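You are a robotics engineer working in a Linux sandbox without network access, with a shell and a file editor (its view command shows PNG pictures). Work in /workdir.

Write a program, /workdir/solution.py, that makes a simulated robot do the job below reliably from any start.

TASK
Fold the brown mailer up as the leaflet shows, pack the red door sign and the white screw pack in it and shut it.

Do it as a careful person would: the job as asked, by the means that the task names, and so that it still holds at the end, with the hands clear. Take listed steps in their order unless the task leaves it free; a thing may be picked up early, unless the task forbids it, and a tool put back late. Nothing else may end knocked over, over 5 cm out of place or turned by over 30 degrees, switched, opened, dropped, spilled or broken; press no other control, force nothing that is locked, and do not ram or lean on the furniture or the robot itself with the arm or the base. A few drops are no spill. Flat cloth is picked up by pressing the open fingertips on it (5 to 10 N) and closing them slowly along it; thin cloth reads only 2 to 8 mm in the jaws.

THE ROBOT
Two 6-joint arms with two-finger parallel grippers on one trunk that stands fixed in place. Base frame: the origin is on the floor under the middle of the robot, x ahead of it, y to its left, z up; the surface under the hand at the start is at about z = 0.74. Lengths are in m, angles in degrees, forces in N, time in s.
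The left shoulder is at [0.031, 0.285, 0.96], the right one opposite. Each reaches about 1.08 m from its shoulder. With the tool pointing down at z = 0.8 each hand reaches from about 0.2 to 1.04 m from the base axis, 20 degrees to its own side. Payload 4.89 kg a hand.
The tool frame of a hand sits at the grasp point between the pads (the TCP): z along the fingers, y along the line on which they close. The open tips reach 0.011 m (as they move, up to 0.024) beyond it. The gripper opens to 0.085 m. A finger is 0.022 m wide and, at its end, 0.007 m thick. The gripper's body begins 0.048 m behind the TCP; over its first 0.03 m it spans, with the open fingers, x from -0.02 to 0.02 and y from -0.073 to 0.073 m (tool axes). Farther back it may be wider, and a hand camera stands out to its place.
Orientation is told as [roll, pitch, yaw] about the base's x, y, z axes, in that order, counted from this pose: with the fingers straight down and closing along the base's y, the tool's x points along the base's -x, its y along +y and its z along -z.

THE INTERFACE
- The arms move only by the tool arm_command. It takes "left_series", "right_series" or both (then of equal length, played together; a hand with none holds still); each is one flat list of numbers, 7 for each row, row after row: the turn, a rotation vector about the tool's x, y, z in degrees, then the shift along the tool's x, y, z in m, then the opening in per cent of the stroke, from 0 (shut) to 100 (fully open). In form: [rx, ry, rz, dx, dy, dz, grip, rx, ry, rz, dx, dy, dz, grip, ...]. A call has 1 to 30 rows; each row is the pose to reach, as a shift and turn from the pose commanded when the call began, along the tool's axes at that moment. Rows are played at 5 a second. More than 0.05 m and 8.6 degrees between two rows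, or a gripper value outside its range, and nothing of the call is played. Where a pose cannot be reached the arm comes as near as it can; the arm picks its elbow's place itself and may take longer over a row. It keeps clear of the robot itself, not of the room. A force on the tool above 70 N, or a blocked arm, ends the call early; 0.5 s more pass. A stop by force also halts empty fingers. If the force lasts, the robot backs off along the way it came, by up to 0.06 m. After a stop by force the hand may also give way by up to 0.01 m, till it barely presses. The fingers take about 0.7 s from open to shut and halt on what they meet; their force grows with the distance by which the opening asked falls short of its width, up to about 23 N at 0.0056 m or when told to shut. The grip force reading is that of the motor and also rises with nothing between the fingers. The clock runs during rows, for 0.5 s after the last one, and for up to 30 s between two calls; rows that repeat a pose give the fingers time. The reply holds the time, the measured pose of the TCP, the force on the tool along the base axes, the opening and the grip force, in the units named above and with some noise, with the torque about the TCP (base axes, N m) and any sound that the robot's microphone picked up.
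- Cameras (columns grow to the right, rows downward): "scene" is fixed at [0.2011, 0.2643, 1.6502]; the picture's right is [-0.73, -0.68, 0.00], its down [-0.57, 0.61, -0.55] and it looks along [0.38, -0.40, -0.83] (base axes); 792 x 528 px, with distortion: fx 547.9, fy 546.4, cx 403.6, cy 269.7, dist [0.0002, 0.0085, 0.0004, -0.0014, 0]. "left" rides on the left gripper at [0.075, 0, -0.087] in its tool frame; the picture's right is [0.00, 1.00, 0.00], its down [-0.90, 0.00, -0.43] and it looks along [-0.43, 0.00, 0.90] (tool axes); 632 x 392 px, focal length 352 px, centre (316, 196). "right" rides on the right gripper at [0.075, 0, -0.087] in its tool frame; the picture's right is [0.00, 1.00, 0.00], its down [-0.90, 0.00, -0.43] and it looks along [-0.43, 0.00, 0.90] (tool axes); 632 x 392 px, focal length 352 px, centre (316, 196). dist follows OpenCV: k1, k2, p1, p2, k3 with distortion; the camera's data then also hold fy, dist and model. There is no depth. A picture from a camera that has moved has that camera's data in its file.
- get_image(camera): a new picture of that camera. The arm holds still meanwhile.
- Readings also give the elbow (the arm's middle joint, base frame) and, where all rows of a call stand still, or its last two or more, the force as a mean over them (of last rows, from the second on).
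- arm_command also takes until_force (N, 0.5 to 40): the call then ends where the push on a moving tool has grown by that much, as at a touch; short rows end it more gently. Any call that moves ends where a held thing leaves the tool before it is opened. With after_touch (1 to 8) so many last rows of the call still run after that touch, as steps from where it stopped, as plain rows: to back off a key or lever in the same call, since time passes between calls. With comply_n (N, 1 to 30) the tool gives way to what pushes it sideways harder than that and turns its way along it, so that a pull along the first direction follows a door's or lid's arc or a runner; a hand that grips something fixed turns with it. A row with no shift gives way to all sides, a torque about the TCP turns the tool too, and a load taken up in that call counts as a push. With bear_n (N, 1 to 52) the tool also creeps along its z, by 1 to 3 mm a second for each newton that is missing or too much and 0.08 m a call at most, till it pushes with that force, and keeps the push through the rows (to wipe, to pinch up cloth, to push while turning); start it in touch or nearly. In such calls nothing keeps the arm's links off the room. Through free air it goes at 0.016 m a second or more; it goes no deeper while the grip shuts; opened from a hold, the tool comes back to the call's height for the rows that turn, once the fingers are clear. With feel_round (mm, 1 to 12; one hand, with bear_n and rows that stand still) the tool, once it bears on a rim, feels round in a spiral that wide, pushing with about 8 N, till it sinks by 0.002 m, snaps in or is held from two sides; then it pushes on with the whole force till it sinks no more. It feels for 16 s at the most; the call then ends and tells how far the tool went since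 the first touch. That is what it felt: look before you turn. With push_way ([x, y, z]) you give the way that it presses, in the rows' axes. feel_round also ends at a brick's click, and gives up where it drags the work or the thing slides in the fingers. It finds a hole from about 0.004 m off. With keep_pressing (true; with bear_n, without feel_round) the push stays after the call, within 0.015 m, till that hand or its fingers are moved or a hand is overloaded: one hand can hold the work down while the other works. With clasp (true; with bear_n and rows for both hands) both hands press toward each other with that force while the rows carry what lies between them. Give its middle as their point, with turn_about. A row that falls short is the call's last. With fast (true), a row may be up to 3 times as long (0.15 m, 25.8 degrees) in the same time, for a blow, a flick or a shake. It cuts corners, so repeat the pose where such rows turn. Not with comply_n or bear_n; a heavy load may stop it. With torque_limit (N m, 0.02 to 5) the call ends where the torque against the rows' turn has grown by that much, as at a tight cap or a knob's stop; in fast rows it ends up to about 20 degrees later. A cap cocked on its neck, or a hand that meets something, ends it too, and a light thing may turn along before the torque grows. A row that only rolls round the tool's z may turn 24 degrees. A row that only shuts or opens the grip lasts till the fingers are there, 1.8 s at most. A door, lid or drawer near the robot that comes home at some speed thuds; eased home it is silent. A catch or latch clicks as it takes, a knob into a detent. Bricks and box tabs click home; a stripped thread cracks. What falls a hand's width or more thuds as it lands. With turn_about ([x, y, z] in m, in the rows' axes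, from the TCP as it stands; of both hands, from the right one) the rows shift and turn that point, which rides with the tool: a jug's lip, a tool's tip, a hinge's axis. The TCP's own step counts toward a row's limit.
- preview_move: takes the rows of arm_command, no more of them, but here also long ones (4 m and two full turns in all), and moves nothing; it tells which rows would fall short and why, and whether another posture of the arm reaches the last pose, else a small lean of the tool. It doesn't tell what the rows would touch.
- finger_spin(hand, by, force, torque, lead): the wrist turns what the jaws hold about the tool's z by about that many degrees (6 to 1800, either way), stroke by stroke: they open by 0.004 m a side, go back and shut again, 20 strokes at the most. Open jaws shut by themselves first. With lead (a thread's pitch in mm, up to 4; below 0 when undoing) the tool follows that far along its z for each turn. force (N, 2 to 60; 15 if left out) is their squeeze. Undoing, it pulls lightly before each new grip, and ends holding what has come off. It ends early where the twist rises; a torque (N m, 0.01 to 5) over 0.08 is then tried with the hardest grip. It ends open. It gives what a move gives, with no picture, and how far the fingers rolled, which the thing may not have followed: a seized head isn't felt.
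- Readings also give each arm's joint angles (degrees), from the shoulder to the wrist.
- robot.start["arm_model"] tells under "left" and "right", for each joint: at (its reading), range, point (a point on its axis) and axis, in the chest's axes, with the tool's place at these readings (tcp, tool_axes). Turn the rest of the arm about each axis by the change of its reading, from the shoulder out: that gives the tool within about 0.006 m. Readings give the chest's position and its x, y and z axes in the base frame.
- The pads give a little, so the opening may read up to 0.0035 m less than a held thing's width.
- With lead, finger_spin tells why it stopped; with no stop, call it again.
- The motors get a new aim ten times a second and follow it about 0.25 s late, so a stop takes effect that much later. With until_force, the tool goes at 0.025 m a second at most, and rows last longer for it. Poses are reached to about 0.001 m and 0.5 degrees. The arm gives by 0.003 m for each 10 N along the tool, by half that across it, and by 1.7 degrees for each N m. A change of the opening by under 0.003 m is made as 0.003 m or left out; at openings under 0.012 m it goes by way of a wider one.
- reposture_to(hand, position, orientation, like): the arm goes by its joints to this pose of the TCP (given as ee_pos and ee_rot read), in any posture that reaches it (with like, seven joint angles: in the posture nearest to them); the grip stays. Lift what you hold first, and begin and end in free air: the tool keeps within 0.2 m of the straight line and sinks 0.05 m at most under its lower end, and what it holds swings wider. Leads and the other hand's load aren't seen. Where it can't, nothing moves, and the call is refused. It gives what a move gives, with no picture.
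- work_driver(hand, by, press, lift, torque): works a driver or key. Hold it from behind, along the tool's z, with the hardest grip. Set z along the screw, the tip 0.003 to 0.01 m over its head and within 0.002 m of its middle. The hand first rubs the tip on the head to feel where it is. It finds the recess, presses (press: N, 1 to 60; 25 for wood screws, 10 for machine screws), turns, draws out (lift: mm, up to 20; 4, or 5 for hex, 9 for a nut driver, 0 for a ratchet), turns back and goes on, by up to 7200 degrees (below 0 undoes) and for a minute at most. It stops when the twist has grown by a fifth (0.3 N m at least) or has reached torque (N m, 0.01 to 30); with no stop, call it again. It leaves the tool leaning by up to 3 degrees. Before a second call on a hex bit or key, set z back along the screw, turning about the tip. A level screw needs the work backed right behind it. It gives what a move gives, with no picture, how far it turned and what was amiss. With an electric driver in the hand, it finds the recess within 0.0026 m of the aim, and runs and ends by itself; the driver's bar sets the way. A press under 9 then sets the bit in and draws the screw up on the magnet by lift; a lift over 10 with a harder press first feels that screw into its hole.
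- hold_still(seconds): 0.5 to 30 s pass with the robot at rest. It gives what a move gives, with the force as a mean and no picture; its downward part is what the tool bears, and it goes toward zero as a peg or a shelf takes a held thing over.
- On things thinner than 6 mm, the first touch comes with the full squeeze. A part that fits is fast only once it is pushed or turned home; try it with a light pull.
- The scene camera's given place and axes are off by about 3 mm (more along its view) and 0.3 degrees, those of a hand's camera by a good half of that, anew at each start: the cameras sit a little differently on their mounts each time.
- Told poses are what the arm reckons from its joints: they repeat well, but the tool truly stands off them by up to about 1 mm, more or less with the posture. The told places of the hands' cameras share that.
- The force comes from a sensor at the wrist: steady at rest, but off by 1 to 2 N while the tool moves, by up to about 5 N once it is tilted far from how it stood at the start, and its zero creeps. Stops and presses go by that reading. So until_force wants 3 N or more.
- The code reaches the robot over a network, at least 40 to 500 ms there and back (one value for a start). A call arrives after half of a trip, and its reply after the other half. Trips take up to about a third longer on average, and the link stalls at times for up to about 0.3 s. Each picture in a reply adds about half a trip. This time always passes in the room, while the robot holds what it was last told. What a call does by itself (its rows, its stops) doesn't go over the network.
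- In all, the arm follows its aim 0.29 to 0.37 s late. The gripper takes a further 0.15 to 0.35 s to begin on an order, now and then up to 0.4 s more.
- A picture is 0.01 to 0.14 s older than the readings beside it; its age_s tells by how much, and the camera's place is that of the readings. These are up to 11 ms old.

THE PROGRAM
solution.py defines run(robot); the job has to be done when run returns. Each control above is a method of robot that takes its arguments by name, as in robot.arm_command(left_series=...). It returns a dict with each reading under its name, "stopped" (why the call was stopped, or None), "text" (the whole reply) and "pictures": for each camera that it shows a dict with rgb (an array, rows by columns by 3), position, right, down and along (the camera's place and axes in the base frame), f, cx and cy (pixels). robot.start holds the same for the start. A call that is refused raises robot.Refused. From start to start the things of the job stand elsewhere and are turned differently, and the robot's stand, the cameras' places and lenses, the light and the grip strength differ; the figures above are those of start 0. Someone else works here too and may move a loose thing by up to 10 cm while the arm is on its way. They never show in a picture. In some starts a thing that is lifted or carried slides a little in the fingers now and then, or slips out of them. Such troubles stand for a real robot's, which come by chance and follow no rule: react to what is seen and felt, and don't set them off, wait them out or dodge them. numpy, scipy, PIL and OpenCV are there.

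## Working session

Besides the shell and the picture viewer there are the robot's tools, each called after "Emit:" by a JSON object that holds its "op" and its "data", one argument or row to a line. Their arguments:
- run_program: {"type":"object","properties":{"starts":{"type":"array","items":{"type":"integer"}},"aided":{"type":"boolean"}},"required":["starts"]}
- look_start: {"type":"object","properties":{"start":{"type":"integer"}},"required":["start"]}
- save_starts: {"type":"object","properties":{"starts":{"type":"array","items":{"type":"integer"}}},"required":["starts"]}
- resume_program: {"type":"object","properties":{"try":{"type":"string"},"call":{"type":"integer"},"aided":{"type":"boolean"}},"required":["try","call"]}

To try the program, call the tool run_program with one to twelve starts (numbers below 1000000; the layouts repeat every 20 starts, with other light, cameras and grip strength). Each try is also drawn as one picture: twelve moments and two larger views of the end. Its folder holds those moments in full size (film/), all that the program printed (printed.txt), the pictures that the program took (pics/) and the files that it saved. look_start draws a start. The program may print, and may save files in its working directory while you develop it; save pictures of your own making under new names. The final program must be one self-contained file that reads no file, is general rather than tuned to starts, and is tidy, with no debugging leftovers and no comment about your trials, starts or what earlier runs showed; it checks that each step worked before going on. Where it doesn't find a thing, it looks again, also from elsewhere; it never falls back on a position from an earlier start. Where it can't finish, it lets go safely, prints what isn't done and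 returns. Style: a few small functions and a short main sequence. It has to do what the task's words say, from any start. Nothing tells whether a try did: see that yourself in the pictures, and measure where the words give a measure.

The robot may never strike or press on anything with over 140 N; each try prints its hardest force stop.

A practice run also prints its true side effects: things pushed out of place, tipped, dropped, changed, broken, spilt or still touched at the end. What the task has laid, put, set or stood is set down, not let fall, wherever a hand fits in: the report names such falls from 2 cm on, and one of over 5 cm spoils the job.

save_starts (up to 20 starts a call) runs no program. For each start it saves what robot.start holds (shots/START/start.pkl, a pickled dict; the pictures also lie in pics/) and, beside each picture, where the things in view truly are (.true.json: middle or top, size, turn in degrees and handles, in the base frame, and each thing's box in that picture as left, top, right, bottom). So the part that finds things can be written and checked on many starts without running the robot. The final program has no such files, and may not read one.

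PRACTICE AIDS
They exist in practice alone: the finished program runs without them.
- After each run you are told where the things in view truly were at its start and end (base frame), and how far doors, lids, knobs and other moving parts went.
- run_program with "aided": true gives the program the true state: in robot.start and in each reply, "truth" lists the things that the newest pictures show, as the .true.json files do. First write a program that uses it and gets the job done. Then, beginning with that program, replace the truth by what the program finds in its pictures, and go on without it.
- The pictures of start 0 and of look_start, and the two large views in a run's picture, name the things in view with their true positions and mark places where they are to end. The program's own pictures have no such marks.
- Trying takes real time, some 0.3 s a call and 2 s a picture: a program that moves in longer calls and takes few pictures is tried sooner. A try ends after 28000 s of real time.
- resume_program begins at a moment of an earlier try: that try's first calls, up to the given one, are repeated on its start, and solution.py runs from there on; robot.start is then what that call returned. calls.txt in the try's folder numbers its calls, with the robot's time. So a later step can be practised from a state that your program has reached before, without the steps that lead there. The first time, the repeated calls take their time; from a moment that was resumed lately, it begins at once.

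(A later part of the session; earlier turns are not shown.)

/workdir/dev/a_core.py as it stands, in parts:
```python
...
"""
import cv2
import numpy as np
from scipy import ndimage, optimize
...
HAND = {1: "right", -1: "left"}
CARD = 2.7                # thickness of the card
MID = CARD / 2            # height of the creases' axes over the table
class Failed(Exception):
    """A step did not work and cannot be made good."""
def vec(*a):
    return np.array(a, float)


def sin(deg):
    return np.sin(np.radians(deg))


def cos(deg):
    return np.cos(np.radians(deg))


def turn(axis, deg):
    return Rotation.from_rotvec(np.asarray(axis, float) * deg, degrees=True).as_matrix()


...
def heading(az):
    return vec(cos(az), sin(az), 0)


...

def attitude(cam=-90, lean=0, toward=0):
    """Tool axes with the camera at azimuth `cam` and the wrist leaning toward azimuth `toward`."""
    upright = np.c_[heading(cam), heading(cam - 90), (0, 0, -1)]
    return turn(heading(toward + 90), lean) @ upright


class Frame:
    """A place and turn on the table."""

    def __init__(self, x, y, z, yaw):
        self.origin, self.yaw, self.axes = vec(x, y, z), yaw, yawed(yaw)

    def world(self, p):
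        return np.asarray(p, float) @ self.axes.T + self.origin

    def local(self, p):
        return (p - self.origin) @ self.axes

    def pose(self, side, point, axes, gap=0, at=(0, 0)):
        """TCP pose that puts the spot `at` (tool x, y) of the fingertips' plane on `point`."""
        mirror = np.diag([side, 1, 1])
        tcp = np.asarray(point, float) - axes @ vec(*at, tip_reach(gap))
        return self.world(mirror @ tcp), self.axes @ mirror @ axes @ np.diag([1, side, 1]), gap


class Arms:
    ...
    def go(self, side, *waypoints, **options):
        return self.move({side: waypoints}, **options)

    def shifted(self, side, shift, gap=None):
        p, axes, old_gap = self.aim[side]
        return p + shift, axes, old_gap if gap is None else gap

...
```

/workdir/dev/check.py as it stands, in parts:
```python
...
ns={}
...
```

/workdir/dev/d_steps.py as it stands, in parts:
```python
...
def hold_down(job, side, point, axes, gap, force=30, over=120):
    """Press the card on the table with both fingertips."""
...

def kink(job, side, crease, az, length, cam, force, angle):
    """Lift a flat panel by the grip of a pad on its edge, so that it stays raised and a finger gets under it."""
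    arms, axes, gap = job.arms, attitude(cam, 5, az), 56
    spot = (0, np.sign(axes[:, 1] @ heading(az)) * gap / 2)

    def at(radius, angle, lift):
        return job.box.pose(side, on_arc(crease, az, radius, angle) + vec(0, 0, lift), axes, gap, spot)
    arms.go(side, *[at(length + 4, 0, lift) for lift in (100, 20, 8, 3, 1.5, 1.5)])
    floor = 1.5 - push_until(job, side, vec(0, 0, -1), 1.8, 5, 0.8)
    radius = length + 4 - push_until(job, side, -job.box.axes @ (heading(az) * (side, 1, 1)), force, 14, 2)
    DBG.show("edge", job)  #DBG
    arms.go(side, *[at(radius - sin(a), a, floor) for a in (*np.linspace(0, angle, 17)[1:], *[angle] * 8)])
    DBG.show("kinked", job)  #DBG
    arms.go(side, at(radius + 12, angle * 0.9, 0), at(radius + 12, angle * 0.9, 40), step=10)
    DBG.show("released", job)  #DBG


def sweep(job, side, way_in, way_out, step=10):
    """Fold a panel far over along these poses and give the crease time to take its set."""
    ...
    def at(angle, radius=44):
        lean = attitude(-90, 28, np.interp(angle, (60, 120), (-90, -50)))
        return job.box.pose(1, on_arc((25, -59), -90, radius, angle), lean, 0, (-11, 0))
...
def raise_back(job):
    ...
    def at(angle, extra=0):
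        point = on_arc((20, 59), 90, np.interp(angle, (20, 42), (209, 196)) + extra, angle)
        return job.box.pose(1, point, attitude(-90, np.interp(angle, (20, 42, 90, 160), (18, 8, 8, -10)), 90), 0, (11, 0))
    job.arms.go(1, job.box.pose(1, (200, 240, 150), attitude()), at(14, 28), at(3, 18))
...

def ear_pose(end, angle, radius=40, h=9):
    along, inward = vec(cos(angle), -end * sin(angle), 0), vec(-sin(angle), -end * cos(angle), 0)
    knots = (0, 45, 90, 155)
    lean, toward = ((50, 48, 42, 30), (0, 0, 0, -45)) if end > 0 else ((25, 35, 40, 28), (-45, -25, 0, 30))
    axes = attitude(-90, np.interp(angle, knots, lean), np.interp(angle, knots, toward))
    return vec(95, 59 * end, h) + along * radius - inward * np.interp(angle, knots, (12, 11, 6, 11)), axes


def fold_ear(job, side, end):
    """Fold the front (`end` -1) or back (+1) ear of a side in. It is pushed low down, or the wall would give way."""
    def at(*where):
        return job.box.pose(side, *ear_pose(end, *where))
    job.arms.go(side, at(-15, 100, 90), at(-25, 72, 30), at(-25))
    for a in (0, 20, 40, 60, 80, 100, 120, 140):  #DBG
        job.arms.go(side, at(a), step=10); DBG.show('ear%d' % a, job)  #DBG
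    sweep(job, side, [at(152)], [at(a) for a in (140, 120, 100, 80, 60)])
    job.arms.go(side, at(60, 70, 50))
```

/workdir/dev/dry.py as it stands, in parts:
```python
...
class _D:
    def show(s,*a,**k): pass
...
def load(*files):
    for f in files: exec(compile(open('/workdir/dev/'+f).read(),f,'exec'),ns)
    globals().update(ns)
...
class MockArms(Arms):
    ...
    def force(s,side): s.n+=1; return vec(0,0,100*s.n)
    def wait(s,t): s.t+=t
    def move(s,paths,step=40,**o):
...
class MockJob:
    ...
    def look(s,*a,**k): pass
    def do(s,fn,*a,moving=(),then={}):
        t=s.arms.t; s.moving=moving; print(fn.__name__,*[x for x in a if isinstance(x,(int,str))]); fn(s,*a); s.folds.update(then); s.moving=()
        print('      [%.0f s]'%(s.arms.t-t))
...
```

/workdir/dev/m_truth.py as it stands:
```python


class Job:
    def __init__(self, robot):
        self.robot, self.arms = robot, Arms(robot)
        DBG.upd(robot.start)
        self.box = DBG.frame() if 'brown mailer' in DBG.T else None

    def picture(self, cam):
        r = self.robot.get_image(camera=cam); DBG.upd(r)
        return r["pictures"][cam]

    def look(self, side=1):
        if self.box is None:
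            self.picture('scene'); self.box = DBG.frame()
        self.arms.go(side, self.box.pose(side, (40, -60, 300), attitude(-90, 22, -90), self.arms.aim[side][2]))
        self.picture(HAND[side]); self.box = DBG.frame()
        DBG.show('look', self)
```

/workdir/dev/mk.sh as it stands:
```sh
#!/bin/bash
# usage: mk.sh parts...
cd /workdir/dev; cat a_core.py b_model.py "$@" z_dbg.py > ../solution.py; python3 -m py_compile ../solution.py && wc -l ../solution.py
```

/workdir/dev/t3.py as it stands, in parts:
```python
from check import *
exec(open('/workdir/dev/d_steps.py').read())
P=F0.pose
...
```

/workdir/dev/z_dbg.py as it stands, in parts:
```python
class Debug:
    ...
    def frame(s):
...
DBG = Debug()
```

```bash
cd /workdir; cat $(ls -d runs/* | tail -1)/log.txt | cut -c1-200
```

```text
look t5 L[-260,-40,200] F[-0.4,0.6,-0.1] g85 R[40,-60,300] F[0.5,1.6,-0.3] g85 | d[0.0,0.0] 0.0 
hold t10 L[-1,125,9] F[-2.7,-6.9,31.4] g85 R[40,-61,301] F[0.4,1.6,0.0] g85 | d[0.1,0.2] 0.0 
edge t22 L[-1,125,9] F[-2.2,-7.2,31.6] g85 R[0,257,2] F[-1.0,10.7,1.1] g56 | d[0.2,0.2] 0.0 
kinked t28 L[-1,125,9] F[-2.4,-6.6,31.5] g85 R[0,234,45] F[-0.4,7.5,4.0] g56 | d[0.1,0.2] 0.0 tuck=54
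released t31 L[-1,125,9] F[-2.3,-6.3,31.4] g85 R[0,243,92] F[-0.2,0.2,0.3] g55 | d[0.2,0.2] 0.0 tuck=26
hold t39 L[22,64,8] F[-2.9,-8.3,33.4] g85 R[170,-100,120] F[0.0,0.6,0.6] g55 | d[0.2,0.1] 0.0 
edge t48 L[22,65,8] F[-2.7,-6.8,32.9] g85 R[25,-89,3] F[0.1,-8.6,3.9] g56 | d[0.2,0.5] -0.0 
kinked t54 L[22,66,8] F[-1.6,-3.1,32.4] g85 R[25,-66,48] F[1.1,-8.5,4.7] g56 | d[0.5,1.1] 0.1 front=50
released t56 L[22,66,8] F[-1.8,-3.4,32.7] g85 R[25,-75,93] F[-0.1,0.6,-0.3] g55 | d[0.5,1.1] 0.1 front=23
swept t63 L[22,66,8] F[-1.0,-2.8,32.2] g85 R[24,-34,25] F[1.2,-8.6,9.7] g0 | d[0.5,1.1] 0.1 front=142 lfe=-14 rfe=-14
released t73 L[22,66,8] F[-1.7,-2.9,33.0] g85 R[25,-85,37] F[0.6,2.6,-0.6] g0 | d[0.5,1.6] 0.1 front=85 lfe=-10 rfe=-10
hold t82 L[-169,0,6] F[-2.0,-8.3,37.2] g85 R[260,-42,200] F[0.0,0.3,0.2] g0 | d[0.1,0.1] -0.1 front=85 lfe=-10 rfe=-10
back1 t88 L[-169,1,6] F[-1.3,-6.8,36.4] g85 R[20,280,3] F[-0.7,5.2,5.0] g0 | d[0.1,0.2] -0.0 front=85 lfe=-10 tuck=34
back10 t89 L[-169,1,6] F[-1.6,-7.0,36.9] g85 R[20,276,33] F[-0.3,0.1,-0.1] g0 | d[0.3,-0.1] -0.2 back=4 front=85 lfe=-10 lid=4 tuck=33
back20 t90 L[-169,1,6] F[-1.0,-6.6,36.8] g85 R[20,267,68] F[-1.3,0.2,0.4] g0 | d[0.3,0.0] -0.2 TILT1 back=9 front=85 lfe=-10 lid=8 tuck=32
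back30 t92 L[-169,1,6] F[-1.6,-6.4,36.0] g85 R[20,246,99] F[-1.0,1.1,-0.5] g0 | d[0.3,-0.1] -0.2 back=14 front=85 lfe=-10 lid=13 tuck=39
back42 t93 L[-169,1,6] F[-2.0,-6.2,37.0] g85 R[21,217,130] F[0.1,2.6,0.9] g0 | d[0.3,-0.1] -0.2 back=21 front=85 lfe=-10 lid=20 tuck=44
back55 t95 L[-169,1,6] F[-1.6,-6.1,36.8] g85 R[21,183,160] F[0.1,2.1,0.4] g0 | d[0.3,-0.1] -0.2 back=30 front=85 lfe=-10 lid=26 tuck=39
back70 t96 L[-169,1,6] F[-1.4,-6.7,36.9] g85 R[21,138,184] F[-0.2,1.0,0.1] g0 | d[0.3,-0.1] -0.2 back=42 front=85 lfe=-10 lid=30 tuck=35
back85 t98 L[-169,1,6] F[-1.7,-6.1,36.4] g85 R[20,88,195] F[-0.3,1.7,1.1] g0 | d[0.3,-0.1] -0.2 back=54 front=85 lfe=-10 lid=35 tuck=35
back100 t100 L[-169,1,6] F[-1.7,-5.7,36.1] g85 R[21,37,194] F[0.1,1.2,1.5] g0 | d[0.3,-0.1] -0.2 back=66 front=85 lfe=-10 lid=37 tuck=35
back112 t101 L[-169,1,6] F[-1.5,-5.3,36.4] g85 R[21,-2,183] F[-0.3,1.7,1.6] g0 | d[0.3,-0.1] -0.2 back=77 front=85 lfe=-10 lid=39 rfe=-10 tuck=35
back124 t102 L[-169,1,6] F[-1.3,-5.4,35.9] g85 R[20,-38,166] F[-1.1,1.2,1.7] g0 | d[0.3,-0.1] -0.2 back=88 front=85 lfe=-10 lid=39 rfe=-10 tuck=35
back136 t104 L[-169,1,6] F[-1.6,-5.6,36.7] g85 R[20,-71,140] F[-0.6,-0.5,2.2] g0 | d[0.3,-0.1] -0.2 back=100 front=85 lfe=-10 lid=40 rfe=-10 tuck=34
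back148 t105 L[-169,1,6] F[-1.1,-5.5,36.6] g85 R[21,-96,108] F[0.0,0.7,1.5] g0 | d[0.3,-0.1] -0.2 back=112 front=85 lfe=-10 lid=40 rfe=-10 tuck=35
swept t107 L[-169,1,6] F[-0.6,-5.7,36.3] g85 R[20,-111,78] F[-0.2,0.1,0.9] g0 | d[0.3,-0.1] -0.2 back=122 front=85 lfe=-10 lid=42 rfe=-10 tuck=33
released t118 L[-169,1,6] F[-0.4,-4.0,37.1] g85 R[21,138,184] F[-0.1,-0.1,1.1] g0 | d[0.3,0.8] 0.1 back=70 front=85 lfe=-10 lid=22 tuck=27
look t130 L[-261,-40,200] F[-0.7,0.5,0.2] g85 R[40,-61,300] F[0.6,2.4,0.1] g0 | d[0.0,0.0] 0.0 back=70 front=85 lfe=-10 lid=22 rfe=-10 tuck=27
slide t137 L[-171,-1,14] F[0.1,-0.5,-0.2] g85 R[171,-1,14] F[-0.2,-0.2,1.1] g85 | d[-0.1,-0.3] -0.2 lfe=-10 rfe=-10
slide t139 L[-171,0,6] F[-0.8,-2.3,10.8] g85 R[172,0,5] F[-0.5,-0.2,10.0] g85 | d[-0.1,-0.3] -0.2 lfe=-10 rfe=-10
slide t143 L[-169,66,5] F[-0.4,-4.3,9.2] g85 R[174,56,5] F[1.0,-3.8,9.4] g85 | d[2.5,49.3] -2.0 lfe=-10 rfe=-10
slide t144 L[-169,67,36] F[-0.2,-0.1,-0.2] g85 R[174,56,35] F[-0.2,0.5,0.1] g85 | d[2.2,49.9] -1.8 lfe=-10 rfe=-10
look t150 L[-259,-98,200] F[0.2,0.2,0.1] g85 R[41,-109,301] F[0.8,1.9,-0.5] g85 | d[0.0,0.0] 0.0 back=68 front=85 lfe=-10 lid=21 rfe=-10 tuck=27
hold t159 L[-170,0,6] F[-1.1,-8.5,35.9] g85 R[260,-41,201] F[0.3,0.7,0.4] g85 | d[-0.0,0.0] 0.0 back=68 front=85 lfe=-10 lid=21 rfe=-10
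ear0 t163 L[-170,0,6] F[-1.0,-8.1,36.3] g85 R[135,71,10] F[-1.8,1.4,0.2] g0 | d[0.1,0.3] -0.2 lfe=-10 rbe=12 rfe=-10
ear20 t164 L[-170,0,6] F[-1.4,-8.1,36.3] g85 R[136,56,10] F[-0.8,2.2,0.3] g0 | d[0.2,0.3] -0.2 lfe=-10 rbe=26 rfe=-10
ear40 t166 L[-170,0,6] F[-0.6,-7.7,35.7] g85 R[133,42,10] F[-1.4,2.0,0.3] g0 | d[0.2,0.3] -0.2 lfe=-10 rbe=42 rfe=-10
ear60 t167 L[-170,0,6] F[-0.7,-7.8,36.1] g85 R[124,29,10] F[-0.5,1.8,0.6] g0 | d[0.2,0.3] -0.2 lfe=-10 rbe=60 rfe=-10
ear80 t168 L[-170,1,6] F[-0.5,-7.3,36.4] g85 R[109,20,10] F[0.1,0.3,0.4] g0 | d[0.2,0.3] -0.1 back=68 lfe=-10 rbe=79 rfe=-10
ear100 t169 L[-170,1,6] F[-0.7,-7.7,36.3] g85 R[95,18,10] F[0.7,1.6,0.5] g0 | d[0.2,0.3] -0.1 back=68 lfe=-10 rbe=98 rfe=-10
ear120 t171 L[-170,0,6] F[-0.7,-7.7,36.8] g85 R[83,20,9] F[0.4,0.6,0.7] g0 | d[0.1,0.3] -0.1 back=66 lfe=-10 rbe=116 rfe=-10
ear140 t173 L[-170,0,6] F[-0.1,-6.4,35.9] g85 R[71,26,9] F[0.7,1.8,-0.2] g0 | d[-0.0,0.3] -0.2 back=61 front=85 lfe=-10 rbe=132 rfe=-10
swept t174 L[-170,0,6] F[-0.9,-7.3,36.4] g85 R[65,31,10] F[1.8,1.3,-0.4] g0 | d[-0.0,0.3] -0.2 back=54 front=85 lfe=-10 rbe=139 rfe=-10
released t183 L[-170,1,6] F[-2.9,-5.8,36.4] g85 R[124,29,9] F[-1.0,0.2,0.5] g0 | d[-0.1,1.0] -0.0 back=53 lfe=-10 rbe=65 rfe=-10
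ear0 t189 L[-170,1,6] F[-3.2,-5.8,36.2] g85 R[135,-70,10] F[0.0,1.2,0.1] g0 | d[-0.1,1.0] 0.0 front=85 lfe=-10 rbe=65
ear20 t190 L[-170,1,6] F[-3.1,-6.2,36.3] g85 R[136,-56,9] F[-0.3,-0.3,-0.3] g0 | d[0.1,1.0] 0.0 front=85 lfe=-10 rbe=65 rfe=22
ear40 t191 L[-170,1,6] F[-2.9,-5.8,35.7] g85 R[133,-41,9] F[0.1,-0.4,0.3] g0 | d[0.2,1.0] 0.0 front=85 lfe=-10 rbe=65 rfe=41
ear60 t192 L[-170,1,6] F[-2.7,-6.1,36.3] g85 R[123,-28,10] F[0.2,0.3,0.3] g0 | d[0.2,1.0] 0.0 front=85 lfe=-10 rbe=65 rfe=60
ear80 t194 L[-170,1,6] F[-2.3,-5.6,36.1] g85 R[109,-20,9] F[0.4,-0.2,0.1] g0 | d[0.2,1.0] 0.0 front=84 lfe=-10 rbe=65 rfe=79
ear100 t195 L[-170,1,6] F[-1.8,-5.5,35.1] g85 R[94,-18,10] F[0.4,-0.5,0.2] g0 | d[0.2,1.0] 0.0 back=53 front=84 lfe=-10 rbe=65 rfe=100
ear120 t197 L[-170,1,6] F[-2.8,-5.4,36.1] g85 R[83,-20,9] F[0.1,0.9,1.1] g0 | d[0.2,1.0] 0.0 back=53 front=82 lfe=-10 rbe=65 rfe=122
ear140 t198 L[-170,1,6] F[-2.0,-5.6,36.2] g85 R[71,-26,9] F[0.3,-0.0,1.1] g0 | d[0.2,1.0] 0.0 back=53 front=80 lfe=-10 rbe=65 rfe=142
swept t200 L[-170,1,6] F[-2.3,-5.0,35.6] g85 R[65,-31,9] F[0.1,0.5,1.6] g0 | d[0.2,1.0] 0.0 back=53 front=80 lfe=-10 rbe=65 rfe=154
released t210 L[-169,1,6] F[-0.2,-3.7,35.4] g85 R[123,-29,9] F[-0.7,1.4,0.3] g0 | d[0.2,1.0] 0.0 front=80 lfe=-10 rbe=65 rfe=91
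hold t224 L[-260,-41,200] F[-0.1,0.4,-0.1] g85 R[169,1,5] F[-2.7,-7.5,39.9] g85 | d[0.1,1.0] 0.0 back=53 front=80 lfe=-10 lid=20 rbe=65 rfe=91
ear0 t229 L[-135,71,9] F[-0.2,-0.3,-0.2] g0 R[169,0,5] F[-2.2,-7.1,39.5] g85 | d[0.1,-0.0] 0.0 lbe=12 lfe=-10 rbe=65 rfe=91
ear20 t231 L[-136,56,9] F[-0.5,0.7,0.5] g0 R[169,0,5] F[-2.3,-7.2,40.0] g85 | d[0.1,-0.0] 0.0 lbe=27 lfe=-10 rbe=65 rfe=91
ear40 t232 L[-133,42,9] F[-0.9,0.3,-0.1] g0 R[169,0,5] F[-2.7,-6.8,39.9] g85 | d[0.1,-0.0] 0.0 lbe=42 lfe=-10 rbe=65 rfe=91
ear60 t233 L[-123,29,9] F[-1.8,-0.4,0.5] g0 R[169,0,5] F[-2.7,-7.2,40.5] g85 | d[0.1,-0.0] 0.0 lbe=60 lfe=-10 rbe=65 rfe=91
ear80 t234 L[-109,21,10] F[-0.9,-0.4,0.2] g0 R[169,0,5] F[-2.9,-6.9,39.7] g85 | d[0.1,-0.0] 0.0 back=68 lbe=79 lfe=-10 rbe=65 rfe=91
ear100 t236 L[-94,19,9] F[-1.5,0.2,-0.2] g0 R[169,0,5] F[-3.3,-6.8,39.7] g85 | d[0.1,0.0] 0.0 back=68 lbe=99 lfe=-10 rbe=65 rfe=91
ear120 t237 L[-82,21,10] F[-0.6,0.0,0.1] g0 R[169,0,5] F[-3.4,-5.9,39.9] g85 | d[0.1,0.0] 0.0 back=67 lbe=116 lfe=-10 rbe=65 rfe=91
ear140 t238 L[-70,26,9] F[-0.5,-0.5,-1.1] g0 R[169,0,5] F[-2.6,-6.4,39.7] g85 | d[0.1,-0.0] 0.0 back=61 front=80 lbe=132 lfe=-10 rbe=65 rfe=91
swept t239 L[-64,31,9] F[-0.8,-1.0,-0.7] g0 R[169,0,5] F[-2.9,-6.4,39.6] g85 | d[0.1,0.2] 0.2 back=56 front=80 lbe=139 lfe=-10 rbe=65 rfe=91
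released t248 L[-123,29,9] F[-0.0,-1.1,-0.1] g0 R[169,0,6] F[-1.4,-5.6,39.6] g85 | d[0.1,1.0] 0.0 back=53 lbe=65 lfe=-10 rbe=65 rfe=91
ear0 t253 L[-135,-71,9] F[1.0,-1.0,-0.7] g0 R[169,0,6] F[-4.5,-5.1,40.4] g85 | d[0.1,1.0] -0.0 front=80 lbe=65 rbe=65 rfe=91
ear20 t254 L[-136,-56,9] F[-0.1,-2.0,-1.1] g0 R[169,0,6] F[-3.8,-4.9,40.5] g85 | d[0.1,1.0] -0.0 front=81 lbe=65 lfe=21 rbe=65 rfe=91
ear40 t256 L[-132,-42,10] F[-0.4,-1.3,-0.9] g0 R[169,0,6] F[-3.9,-5.5,40.7] g85 | d[0.1,1.2] -0.1 front=81 lbe=65 lfe=41 rbe=65 rfe=91
ear60 t257 L[-123,-29,9] F[-0.1,-1.8,0.0] g0 R[169,0,6] F[-4.4,-4.4,39.7] g85 | d[0.1,1.2] -0.1 front=82 lbe=65 lfe=61 rbe=65 rfe=91
ear80 t258 L[-108,-21,9] F[-1.8,-0.4,0.3] g0 R[169,0,6] F[-4.0,-4.7,40.8] g85 | d[0.1,1.4] -0.2 front=82 lbe=65 lfe=80 rbe=65 rfe=91
ear100 t259 L[-95,-19,9] F[-1.3,0.2,0.7] g0 R[169,0,6] F[-4.7,-4.7,40.6] g85 | d[0.1,1.3] -0.2 back=53 front=82 lbe=65 lfe=100 rbe=65 rfe=91
ear120 t260 L[-82,-20,9] F[-1.6,0.2,-0.1] g0 R[169,0,6] F[-4.8,-4.5,40.4] g85 | d[0.1,1.3] -0.2 back=53 front=81 lbe=65 lfe=122 rbe=65 rfe=91
ear140 t262 L[-70,-26,9] F[-1.4,0.8,0.8] g0 R[169,0,6] F[-4.6,-4.6,40.4] g85 | d[0.1,1.3] -0.2 back=53 front=79 lbe=65 lfe=143 rbe=65 rfe=91
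swept t263 L[-64,-31,9] F[-1.7,0.8,0.5] g0 R[169,0,6] F[-3.8,-4.6,40.1] g85 | d[0.1,1.3] -0.2 back=53 front=79 lbe=65 lfe=154 rbe=65 rfe=91
released t272 L[-122,-29,10] F[0.3,-0.8,-0.9] g0 R[169,0,6] F[-3.9,-4.2,39.9] g85 | d[0.1,1.4] -0.2 front=79 lbe=65 lfe=91 rbe=65 rfe=91
look t284 L[-259,-43,200] F[-0.1,0.3,-0.9] g0 R[39,-61,300] F[0.6,2.5,0.4] g85 | d[0.0,0.0] 0.0 front=79 lbe=65 lfe=91 lid=20 rbe=65 rfe=91 tuck=27
```

```bash
cd /workdir; ls runs/022_start3/film runs/022_start3/pics; grep -n "" runs/022_start3/calls.txt | sed -n '1,60p' | cut -c1-100 | awk 'NR%3==0'
```

```text
runs/022_start3/film:
00_0s.png
01_20s.png
02_39s.png
03_59s.png
04_80s.png
05_98s.png
06_128s.png
07_153s.png
08_180s.png
09_211s.png
10_248s.png
11_285s.png

runs/022_start3/pics:
000_left.json
000_left.png
000_right.json
000_right.png
000_scene.json
000_scene.png
003_right.json
003_right.png
079_right.json
079_right.png
089_right.json
089_right.png
166_right.json
166_right.png
3:3 4.8 s get_image
6:6 14.9 s arm_command
9:9 18.0 s arm_command
12:12 21.0 s arm_command
15:15 30.6 s arm_command
18:18 37.0 s arm_command
21:21 42.8 s arm_command
24:24 45.9 s arm_command
27:27 53.5 s arm_command
30:30 63.4 s arm_command
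33:33 73.8 s arm_command
36:36 80.4 s arm_command
39:39 87.7 s arm_command
42:42 91.9 s arm_command
45:45 96.4 s arm_command
48:48 101.0 s arm_command
51:51 105.3 s arm_command
54:54 117.8 s arm_command
57:57 123.8 s arm_command
60:60 130.0 s get_image
```

View /workdir/runs/022_start3/film.png

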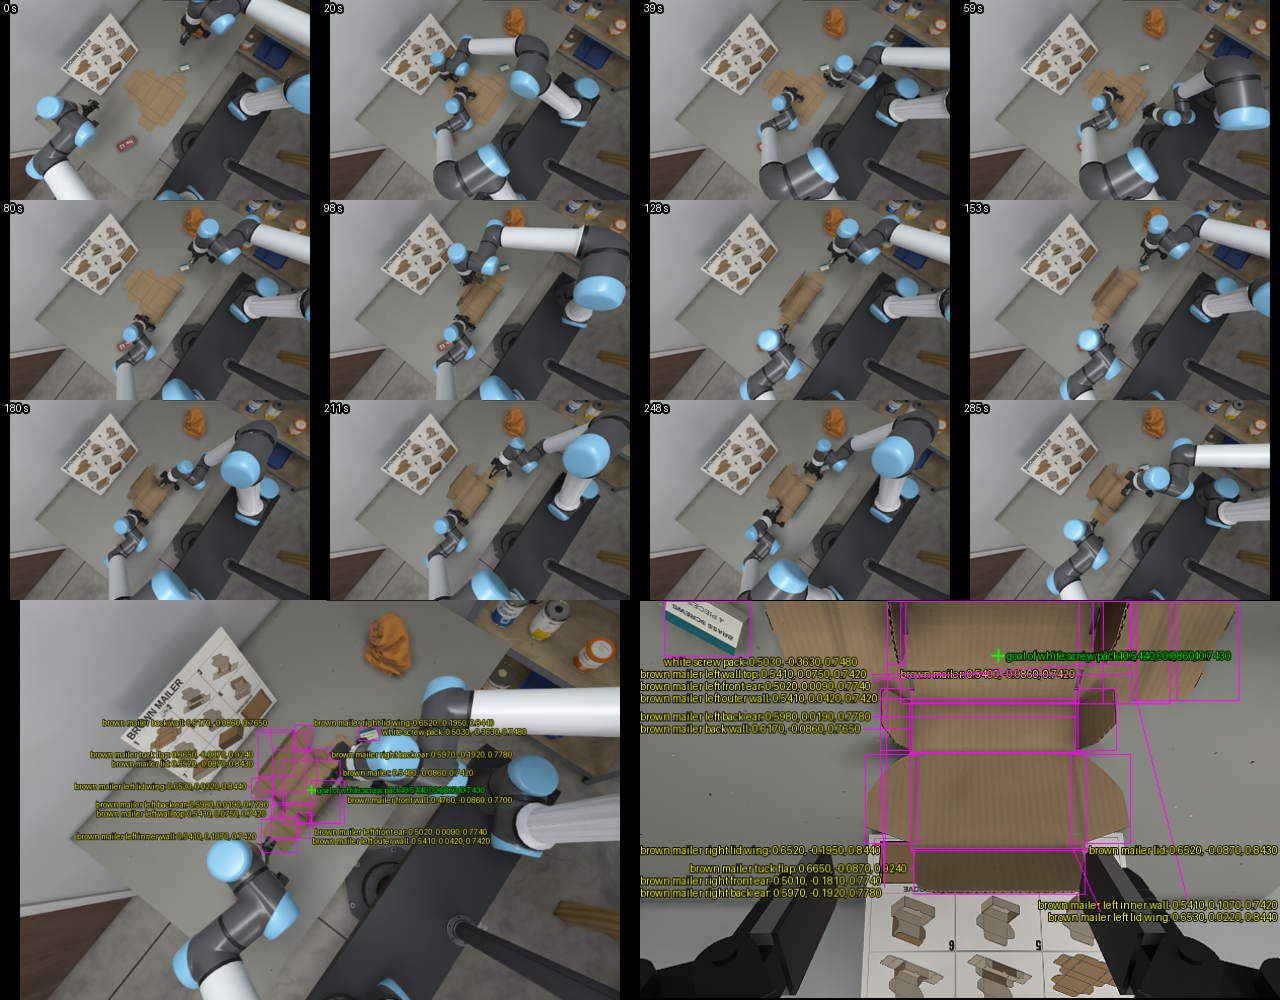

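```bash
cd /workdir/dev; sed -n '30,40p' ../runs/022_start3/calls.txt; python3 - <<'E'
s=open('d_steps.py').read()
s=s.replace("np.interp(angle, (20, 42), (209, 196)) + extra","209 + extra").replace("np.interp(angle, (20, 42, 90, 160), (18, 8, 8, -10))","np.interp(angle, (60, 160), (18, -10))")
s=s.replace("def ear_pose(end, angle, radius=40, h=9):","def ear_pose(end, angle, radius=40, h=12):")
s=s.replace("""    for a in (0, 20, 40, 60, 80, 100, 120, 140):  #DBG
        job.arms.go(side, at(a), step=10); DBG.show('ear%d' % a, job)  #DBG
    sweep(job, side, [at(152)], [at(a) for a in (140, 120, 100, 80, 60)])""","""    sweep(job, side, [at(a, 40, np.interp(a, (100, 148), (12, 8))) for a in (0, 20, 40, 60, 80, 100, 120, 135, 148)],
          [at(a, 40, 8) for a in (135, 120, 100, 80, 60)])""")
s+='''

def tilted(out, back, cam=-90):
    return attitude(cam, np.hypot(out, back), np.degrees(np.arctan2(back, out)))


def roll_side(job, side):
    """Raise a side wall, roll its inner wall over the ears and pinch it till the tabs are in their slots."""
    arms, box = job.arms, job.box
    hold_down(job, -side, (40, -8, CARD), tilted(22, -5, 0), 0, 30)
    kink(job, side, (98.3, 0), 0, 121.7, -90, 7, 58, 6)

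    def pushing(pivot, radius, angle, off, lean):
        point = vec(*pivot) + radius * vec(cos(angle), 0, sin(angle)) + off * vec(sin(angle), 0, -cos(angle))
        return box.pose(side, point, tilted(lean, -7), 0)

    def pinching(angle, outside, radius=36):
        u, h = 91.6 - radius * cos(angle) - MID * sin(angle), 60.5 - radius * sin(angle) + MID * cos(angle)
        return box.pose(side, ((u + outside) / 2, -8, h), tilted(0, -7), outside - u)
    foot, ridge = (98.3, -8, MID), (95, -8, 61)
    arms.go(side, box.pose(side, (250, -8, 110), tilted(30, -7), 0), pushing(foot, 140, 8, 0, 30))
    for w in [pushing(foot, 101, a, 14, np.interp(a, (60, 95), (30, 10))) for a in (18, 35, 50, 65, 80, 92)] + \\
             [pushing(ridge, 41, a, off, lean) for a, off, lean in ((115, 12, 6), (135, 9, 3), (155, 6, 0), (172, 3, 0))]:
        arms.go(side, w, step=10); DBG.show('roll', job)  #DBG
    for w in [pinching(-10, 110, 39), pinching(10, 108), pinching(30, 102), pinching(50, 100), pinching(70, 100), pinching(88, 99)]:
        arms.go(side, w, w, step=4); DBG.show('pinch', job)  #DBG
    arms.go(side, box.pose(side, (95, -8, 24), tilted(0, -7), 0)); DBG.show('shut', job)  #DBG
    arms.go(side, box.pose(side, (95, -8, 24), tilted(0, -7), 25)); DBG.show('open', job)  #DBG
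'''
s=s.replace("def kink(job, side, crease, az, length, cam, force, angle):","def kink(job, side, crease, az, length, cam, force, angle, sag=1):").replace("at(radius - sin(a), a, floor)","at(radius - sag * sin(a) ** 0.5, a, floor)")
open('d_steps.py','w').write(s)
E
cat > t5.py <<'E'
import dry; from dry import *
load('d_steps.py'); from dry import *
ns['push_until']=fake_push
J=MockJob(*map(float,sys.argv[1:]))
J.do(park,-1,1)
J.folds={'front':84,'back':84,'lid':6,'tuck':28,**{h+' '+e+' ear':88 for h in('left','right') for e in('front','back')}}
for s in (1,-1):
    h=HAND[s]
    J.do(roll_side,s,moving=(h+' outer',h+' top',h+' inner',h+' front ear',h+' back ear'),then={h+' outer':90,h+' top':90,h+' inner':90})
    J.do(lambda j:j.arms.go(s,j.arms.shifted(s,vec(0,0,80))))
    J.do(let_go,-s); J.do(park,-s,s)
print(J.arms.t)
E
python3 t5.py 540 -84
```

```text
30 63.4 s arm_command
31 70.1 s hold_still
32 72.6 s arm_command
33 73.8 s arm_command
34 75.4 s arm_command
35 77.8 s arm_command
36 80.4 s arm_command
37 82.4 s arm_command
38 86.5 s arm_command
39 87.7 s arm_command
40 89.1 s arm_command
park -1 1
      [2 s]
roll_side 1
   hold_down:25<roll_side:147 l:tuck/link 0@10/15
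   hold_down:27<roll_side:147 l:front/link 1@2/5
      [54 s]
<lambda>
      [1 s]
let_go -1
   let_go:34<do:54 l:front/link 1@0/4
      [2 s]
park -1 1
   park:18<do:54 l:tuck/link 0@2/15
      [4 s]
roll_side -1
   hold_down:25<roll_side:147 r:tuck/link 0@10/15
   hold_down:27<roll_side:147 r:front/link 1@2/5
      [55 s]
<lambda>
      [1 s]
let_go 1
   let_go:34<do:54 r:front/link 1@0/4
      [2 s]
park 1 -1
   park:18<do:54 r:tuck/link 0@2/15
      [4 s]
124.2
```

```bash
cd /workdir/dev; python3 - <<'E'
s=open('a_core.py').read()
a=s.index('def attitude('); b=s.index('class Frame')
s=s[:a]+'''def attitude(out=0, back=0, cam=-90):
    """Tool axes with the wrist leaning toward +u by `out` and toward +v by `back`, the camera at azimuth `cam`."""
    return turn((-back, out, 0), 1) @ np.c_[heading(cam), heading(cam - 90), (0, 0, -1)]


'''+s[b:]
s=s.replace('import cv2\n','from contextlib import contextmanager\n\nimport cv2\n')
open('a_core.py','w').write(s)
s=open('m_truth.py').read().replace("attitude(-90, 22, -90)","attitude(0, -22)"); open('m_truth.py','w').write(s)
E
cat > d_steps.py <<'E'


# ---------------------------------------------------------------- folding

def on_arc(crease, az, radius, angle):
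    """Point on the outer face of a panel that extends toward `az` when flat and is folded by `angle`."""
    return (vec(*crease, MID) + heading(az) * (radius * cos(angle) + MID * sin(angle))
            + vec(0, 0, radius * sin(angle) - MID * cos(angle)))


def park(job, *sides):
    """Raise the hands and set them beside the mailer."""
    paths = {}
    for side in sides:
        p, axes, gap = job.arms.aim[side]
        rest = job.box.pose(side, (260, -40, 200), attitude(), gap)
        paths[side] = [(vec(p[0], p[1], max(p[2], job.box.origin[2] + 100)), axes, gap), rest]
    job.arms.move(paths)


@contextmanager
def held_down(job, side, point, axes, gap, force, way_in=(0, 0, 100)):
    """Press the card on the table with one hand while the other works."""
    arms, box = job.arms, job.box

    def at(offset):
        return box.pose(side, vec(*point, CARD) + offset, axes, gap, (11, 0))
    arms.go(side, at(way_in), at((0, 0, 0.7 * way_in[2])), at((0, 0, 8)))
    free = arms.force(side)
    arms.go(side, at((0, 0, 0)), at((0, 0, -force / 2.6)), step=4)
    DBG.show("hold", job)  #DBG
    if (arms.force(side) - free)[2] < force / 2:
        raise Failed("the holding hand does not bear on the card")
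    yield
    arms.go(side, at((0, 0, -5)), at((0, 0, 3)), at((0, 0, 0.7 * way_in[2])), at(way_in), step=25)


def push_until(job, side, way, force, reach, step):
    """Creep along `way` till the push has grown to `force`; gives the distance gone."""
    arms, gone, push = job.arms, 0, 0
    free = arms.force(side)
    while push < 0.85 * force:
        stride = step if push < 2 else np.clip((force - push) / 3.5, 0.5, 3)
        gone += stride
        if gone > reach:
            raise Failed("nothing was felt where the card should be")
        arms.go(side, arms.shifted(side, way * stride))
        push = (free - arms.force(side)) @ way
    return gone


def kink(job, side, crease, az, length, force, sag=1):
    """Lift a flat panel by the grip of a pad on its edge, so that it stays raised and a finger gets under it."""
    arms, axes, gap = job.arms, attitude(5 * cos(az), 5 * sin(az), 0 if az else -90), 56
    spot = (0, np.sign(axes[:, 1] @ heading(az)) * gap / 2)

    def at(radius, angle, lift):
        return job.box.pose(side, on_arc(crease, az, radius, angle) + vec(0, 0, lift), axes, gap, spot)
    arms.go(side, *[at(length + 4, 0, lift) for lift in (100, 20, 8, 3, 1.5, 1.5)])
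    floor = 1.5 - push_until(job, side, vec(0, 0, -1), 1.8, 5, 0.8)
    radius = length + 4 - push_until(job, side, -job.box.axes @ (heading(az) * (side, 1, 1)), force, 14, 2)
    DBG.show("edge", job)  #DBG
    arms.go(side, *[at(radius - sag * sin(a) ** 0.5, a, floor) for a in (*np.linspace(0, 57, 17)[1:], *[57] * 8)])
    DBG.show("kinked", job)  #DBG
    arms.go(side, at(radius + 12, 52, 0), at(radius + 12, 52, 40), step=10)
    DBG.show("released", job)  #DBG


def sweep(job, side, way_in, way_out, step=10):
    """Fold a panel far over along these poses and give the crease time to take its set."""
    job.arms.go(side, *way_in, step=step)
    DBG.show("swept", job)  #DBG
    job.arms.wait(6)
    job.arms.go(side, *way_out, step=1.5 * step)
    DBG.show("released", job)  #DBG


def slide(job, x, y, yaw):
    """Press on both side flaps and draw the mailer over the table to this place."""
    arms, box = job.arms, job.box

    def both(frame, h):
        return {side: frame.pose(side, (182, 0, CARD + h), attitude(15, 0, 0), 85, (11, 0)) for side in HAND}
    start, goal = vec(*box.origin, box.yaw), vec(x, y, box.origin[2], yaw)
    for step, stations in ((40, [both(box, 120), both(box, 8)]), (4, [both(box, 0), both(box, -4)]),
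                           (8, [both(Frame(*start + (goal - start) * t), -4) for t in np.linspace(0, 1, 9)]),
                           (10, [both(Frame(*goal), 30)])):
        arms.move({side: [station[side] for station in stations] for side in HAND}, step)
        DBG.show('slide', job)  #DBG


def raise_front(job):
    def at(angle, radius=44):
        lean = attitude(np.interp(angle, (60, 120), (0, 18)), np.interp(angle, (60, 120), (-28, -21.4)))
        return job.box.pose(1, on_arc((25, -59), -90, radius, angle), lean, 0, (-11, 0))
    with held_down(job, -1, (-12, 64), attitude(30, 0, 0), 85, 40):
        kink(job, 1, (25, -59), -90, 58.6, 12)
        job.arms.go(1, job.box.pose(1, (25, -140, 70), attitude(0, -28), 0, (-11, 0)), at(10, 80))
        sweep(job, 1, [at(a) for a in (17, 30, 50, 70, 90, 110, 130, 142, 152)], [at(a) for a in (135, 115, 95, 70)])
        job.arms.go(1, job.arms.shifted(1, vec(0, 0, 60)))
    park(job, 1, -1)


def lift_tuck(job):
    with held_down(job, -1, (10, 122), attitude(32, -8.5, -15), 85, 40):
        kink(job, 1, (0, 232.4), 90, 52.2, 12)
        job.arms.go(1, job.box.pose(1, (170, 220, 150), attitude(0, 0, 0), 56))


def raise_back(job):
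    """Get under the raised tuck flap and fold the back wall far over by it."""
    def at(angle, extra=0):
        point = on_arc((20, 59), 90, 209 + extra, angle)
        return job.box.pose(1, point, attitude(0, np.interp(angle, (60, 160), (18, -10))), 0, (11, 0))
    with held_down(job, -1, (180, 0), attitude(20, 0, 0), 85, 38):
        job.arms.go(1, job.box.pose(1, (200, 240, 150), attitude()), at(14, 28), at(3, 18))
        for a in (1, 10, 20, 30, 42, 55, 70, 85, 100, 112, 124, 136, 148):  #DBG
            job.arms.go(1, at(a), step=16); DBG.show('back%d' % a, job)  #DBG
        sweep(job, 1, [at(a) for a in (153, 160)], [at(a) for a in (148, 136, 124, 112, 100, 85, 70)], 16)
        job.arms.go(1, job.box.pose(1, (220, 170, 200), attitude()))
    park(job, 1, -1)


def fold_ear(job, side, end):
    """Fold the front (`end` -1) or back (+1) ear of a side in. It is pushed low down, or the wall would give way."""
    outs, backs = ((50, 48, 42, 21), (0, 0, 0, -21)) if end > 0 else ((18, 32, 40, 24), (-18, -15, 0, 14))

    def at(angle, h, radius=40):
        out, back, off = (np.interp(angle, (0, 45, 90, 155), values) for values in (outs, backs, (12, 11, 6, 11)))
        point = vec(95, 59 * end, h) + radius * heading(-end * angle) + off * heading(end * (90 - angle))
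        return job.box.pose(side, point, attitude(out, back))
    job.arms.go(side, at(-15, 90, 100), at(-25, 30, 72), at(-25, 12))
    sweep(job, side, [at(a, np.interp(a, (100, 148), (12, 8))) for a in (0, 20, 40, 60, 80, 100, 120, 135, 148)],
          [at(a, 8) for a in (135, 120, 100, 80, 60)])
    job.arms.go(side, at(60, 50, 70))


def fold_ears(job, side):
    with held_down(job, -side, (180, 0), attitude(20, 0, 0), 85, 38):
        for end in (1, -1):
            fold_ear(job, side, end)
    park(job, 1, -1)


def roll_side(job, side):
    """Raise a side wall, roll its inner wall over the ears and pinch it till the tabs are in their slots."""
    arms, box = job.arms, job.box
    foot, ridge = (98.3, -8, MID), (95, -8, 61)

    def pushing(pivot, radius, angle, off, lean):
        point = vec(*pivot) + radius * vec(cos(angle), 0, sin(angle)) + off * vec(sin(angle), 0, -cos(angle))
        return box.pose(side, point, attitude(lean, -7), 0)

    def pinching(angle, outside, radius=36):
        u, h = 91.6 - radius * cos(angle) - MID * sin(angle), 60.5 - radius * sin(angle) + MID * cos(angle)
        return box.pose(side, ((u + outside) / 2, -8, h), attitude(0, -7), outside - u)
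    with held_down(job, -side, (40, -2), attitude(22, -2, 0), 0, 30, (40, -40, 100)):
        kink(job, side, (98.3, 0), 0, 121.7, 7, 6)
        arms.go(side, box.pose(side, (250, -8, 110), attitude(30, -7), 0), pushing(foot, 140, 8, 0, 30))
        for w in [pushing(foot, 101, a, 14, np.interp(a, (60, 95), (30, 10))) for a in (18, 35, 50, 65, 80, 92)] + \
                 [pushing(ridge, 41, a, off, lean) for a, off, lean in ((115, 12, 6), (135, 9, 3), (155, 6, 0), (172, 3, 0))]:
            arms.go(side, w, step=10); DBG.show('roll', job)  #DBG
        for w in [pinching(-10, 110, 39), pinching(10, 108), pinching(30, 102), pinching(50, 100), pinching(70, 100), pinching(88, 99)]:
            arms.go(side, w, w, step=4); DBG.show('pinch', job)  #DBG
        arms.go(side, box.pose(side, (95, -8, 24), attitude(0, -7), 0)); DBG.show('shut', job)  #DBG
        arms.go(side, box.pose(side, (95, -8, 24), attitude(0, -7), 25)); DBG.show('open', job)  #DBG
        arms.go(side, box.pose(side, (95, -20, 100), attitude(0, -7), 25))
    park(job, 1, -1)
E
cat > t5.py <<'E'
import dry; from dry import *
load('d_steps.py'); from dry import *
ns['push_until']=fake_push
J=MockJob(*map(float,sys.argv[1:]))
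J.do(park,-1,1)
J.do(raise_front,moving=("front","left front ear","right front ear"),then={"front":86})
J.do(lift_tuck,moving=("tuck",),then={"tuck":28})
J.do(raise_back,moving=('back','lid','tuck','left back ear','right back ear','left wing','right wing'),then={'back':84,'lid':6})
J.box=Frame(540,J.box.origin[1],740,-90); J.do(park,1,-1)
for s in (1,-1):
    E=[HAND[s]+' '+e+' ear' for e in('front','back')]
    J.do(fold_ears,s,moving=E,then={e:88 for e in E})
for s in (1,-1):
    h=HAND[s]
    J.do(roll_side,s,moving=(h+' outer',h+' top',h+' inner',h+' front ear',h+' back ear'),then={h+' outer':90,h+' top':90,h+' inner':90})
print(J.arms.t)
E
python3 t5.py 486 -84
cat > r1.py <<'E'


def run(robot):
    job = Job(robot)
    park(job, -1, 1)
    job.look()
    raise_back(job)
    job.look()
    park(job, 1)
    slide(job, 550, job.box.origin[1], -90)
    park(job, -1, 1)
    job.look()
    park(job, 1)
    for side in (1, -1):
        fold_ears(job, side)
        job.box = DBG.frame()
    job.look()
    park(job, 1)
    for side in (1, -1):
        roll_side(job, side)
        job.look()
        park(job, 1)
E
./mk.sh d_steps.py m_truth.py r1.py
```

```text
park -1 1
      [2 s]
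raise_front
      [51 s]
lift_tuck
      [32 s]
raise_back
      [47 s]
park 1 -1
      [1 s]
fold_ears 1
   sweep:71<fold_ear:133 r:right wing/backbox 5@12/17
   sweep:74<fold_ear:133 r:right wing/backbox 5@2/8
      [44 s]
fold_ears -1
   sweep:71<fold_ear:133 l:left wing/backbox 5@12/17
   sweep:74<fold_ear:133 l:left wing/backbox 5@2/8
      [44 s]
roll_side 1
   held_down:28<__enter__:141 l:lid/link 4@13/16
   held_down:30<__enter__:141 l:lid/link 4@0/5
   held_down:35<__exit__:148 l:lid/link 4@2/8
      [62 s]
roll_side -1
   held_down:28<__enter__:141 r:lid/link 4@13/16
   held_down:30<__enter__:141 r:lid/link 4@0/5
   held_down:35<__exit__:148 r:lid/link 4@2/8
      [62 s]
344.3999999999997
442 ../solution.py
```

Emit:
{"op": "resume_program", "data": {
  "try": "022_start3",
  "call": 35,
  "aided": true
}}

```text
start 3: the program ran to its end; ended at 399 s after 142 calls; force stops 0; side effects: none; picture: runs/023_start3/film.png
truly, at the start (base frame, m): brown mailer middle [0.486, -0.084, 0.741], turned -88.0 degrees; red door sign middle [0.502, 0.289, 0.748], turned 66.0 degrees; brown mailer inside top [0.49, -0.084, 0.743], turned -88.0 degrees; white screw pack middle [0.503, -0.363, 0.748], turned -127.0 degrees; brown mailer right inner wall middle [0.491, -0.278, 0.741], turned to 0.0 degrees (shut 90.0, open 0.0); brown mailer right wall top middle [0.491, -0.245, 0.741], turned to 0.0 degrees (shut 90.0, open 0.0); brown mailer left lid wing middle [0.66, 0.029, 0.741], turned to 0.0 degrees (shut 90.0, open 0.0); brown mailer right outer wall middle [0.49, -0.212, 0.741], turned to -0.0 degrees (shut 90.0, open 0.0); brown mailer right back ear middle [0.577, -0.203, 0.741], turned to 0.0 degrees (shut 90.0, open 0.0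); brown mailer left back ear middle [0.57, 0.039, 0.741], turned to 0.0 degrees (shut 90.0, open 0.0); brown mailer left inner wall middle [0.481, 0.109, 0.741], turned to 0.0 degrees (shut 90.0, open 0.0); brown mailer right front ear middle [0.402, -0.208, 0.741], turned to -0.0 degrees (shut 90.0, open 0.0); brown mailer right lid wing middle [0.666, -0.188, 0.741], turned to 0.0 degrees (shut 90.0, open 0.0); brown mailer left wall top middle [0.482, 0.076, 0.741], turned to 0.0 degrees (shut 90.0, open 0.0); brown mailer left outer wall middle [0.483, 0.044, 0.741], turned to -0.0 degrees (shut 90.0, open 0.0); orange t-shirt middle [0.647, -0.69, 0.775], its own corners (two of the hem, then the upper outer ends) [[0.567, -0.685, 0.742], [0.642, -0.667, 0.741], [0.664, -0.788, 0.741], [0.587, -0.617, 0.743]], the middle of its top edge [0.739, -0.742, 0.742], 17% lying open
truly, at the end (base frame, m): brown mailer middle [0.54, -0.086, 0.741], turned -90.0 degrees; brown mailer inside top [0.544, -0.086, 0.743], turned -90.0 degrees; white screw pack middle [0.503, -0.363, 0.748], turned -127.0 degrees; brown mailer left lid wing middle [0.619, 0.022, 0.857], turned to 0.1 degrees (shut 90.0, open 0.0); brown mailer right lid wing middle [0.618, -0.196, 0.857], turned to 0.1 degrees (shut 90.0, open 0.0); brown mailer left inner wall middle [0.541, 0.107, 0.743], turned to -1.5 degrees (shut 90.0, open 0.0); brown mailer right inner wall middle [0.539, -0.28, 0.743], turned to -1.5 degrees (shut 90.0, open 0.0); brown mailer left wall top middle [0.541, 0.074, 0.742], turned to 3.6 degrees (shut 90.0, open 0.0); brown mailer right wall top middle [0.539, -0.247, 0.742], turned to 2.6 degrees (shut 90.0, open 0.0); brown mailer left front ear middle [0.504,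 0.01, 0.773], turned to 87.7 degrees (shut 90.0, open 0.0); brown mailer right front ear middle [0.503, -0.182, 0.773], turned to 87.1 degrees (shut 90.0, open 0.0); brown mailer left outer wall middle [0.541, 0.042, 0.742], turned to 0.2 degrees (shut 90.0, open 0.0); brown mailer left back ear middle [0.581, 0.01, 0.775], turned to 86.3 degrees (shut 90.0, open 0.0); brown mailer right outer wall middle [0.539, -0.214, 0.742], turned to 0.3 degrees (shut 90.0, open 0.0); brown mailer right back ear middle [0.58, -0.183, 0.775], turned to 86.5 degrees (shut 90.0, open 0.0); brown mailer tuck flap middle [0.614, -0.087, 0.937], turned to 27.1 degrees (shut 90.0, open 0.0)
truly, parts that move: brown mailer right inner wall turns from 90 (shut) to 0 (open) degrees: 0 at the start, -1.6 to 1.3 on the way, -1.5 at the end; brown mailer right wall top turns from 90 (shut) to 0 (open) degrees: 0 at the start, -1.2 to 2.6 on the way, 2.6 at the end; brown mailer left lid wing turns from 90 (shut) to 0 (open) degrees: 0 at the start, 0 to 0.2 on the way, 0.1 at the end; brown mailer right outer wall turns from 90 (shut) to 0 (open) degrees: -0 at the start, -0 to 0.4 on the way, 0.3 at the end; brown mailer right back ear turns from 90 (shut) to 0 (open) degrees: 0 at the start, -1.1 to 147.4 on the way, 86.5 at the end; brown mailer left back ear turns from 90 (shut) to 0 (open) degrees: 0 at the start, -4.8 to 147 on the way, 86.3 at the end; brown mailer left inner wall turns from 90 (shut) to 0 (open) degrees: 0 at the start, -1.6 to 1.8 on the way, -1.5 at the end; brown mailer right front ear turns from 90 (shut) to 0 (open) degrees: -0 at the start, -23.9 to 148.3 on the way, 87.1 at the end
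```

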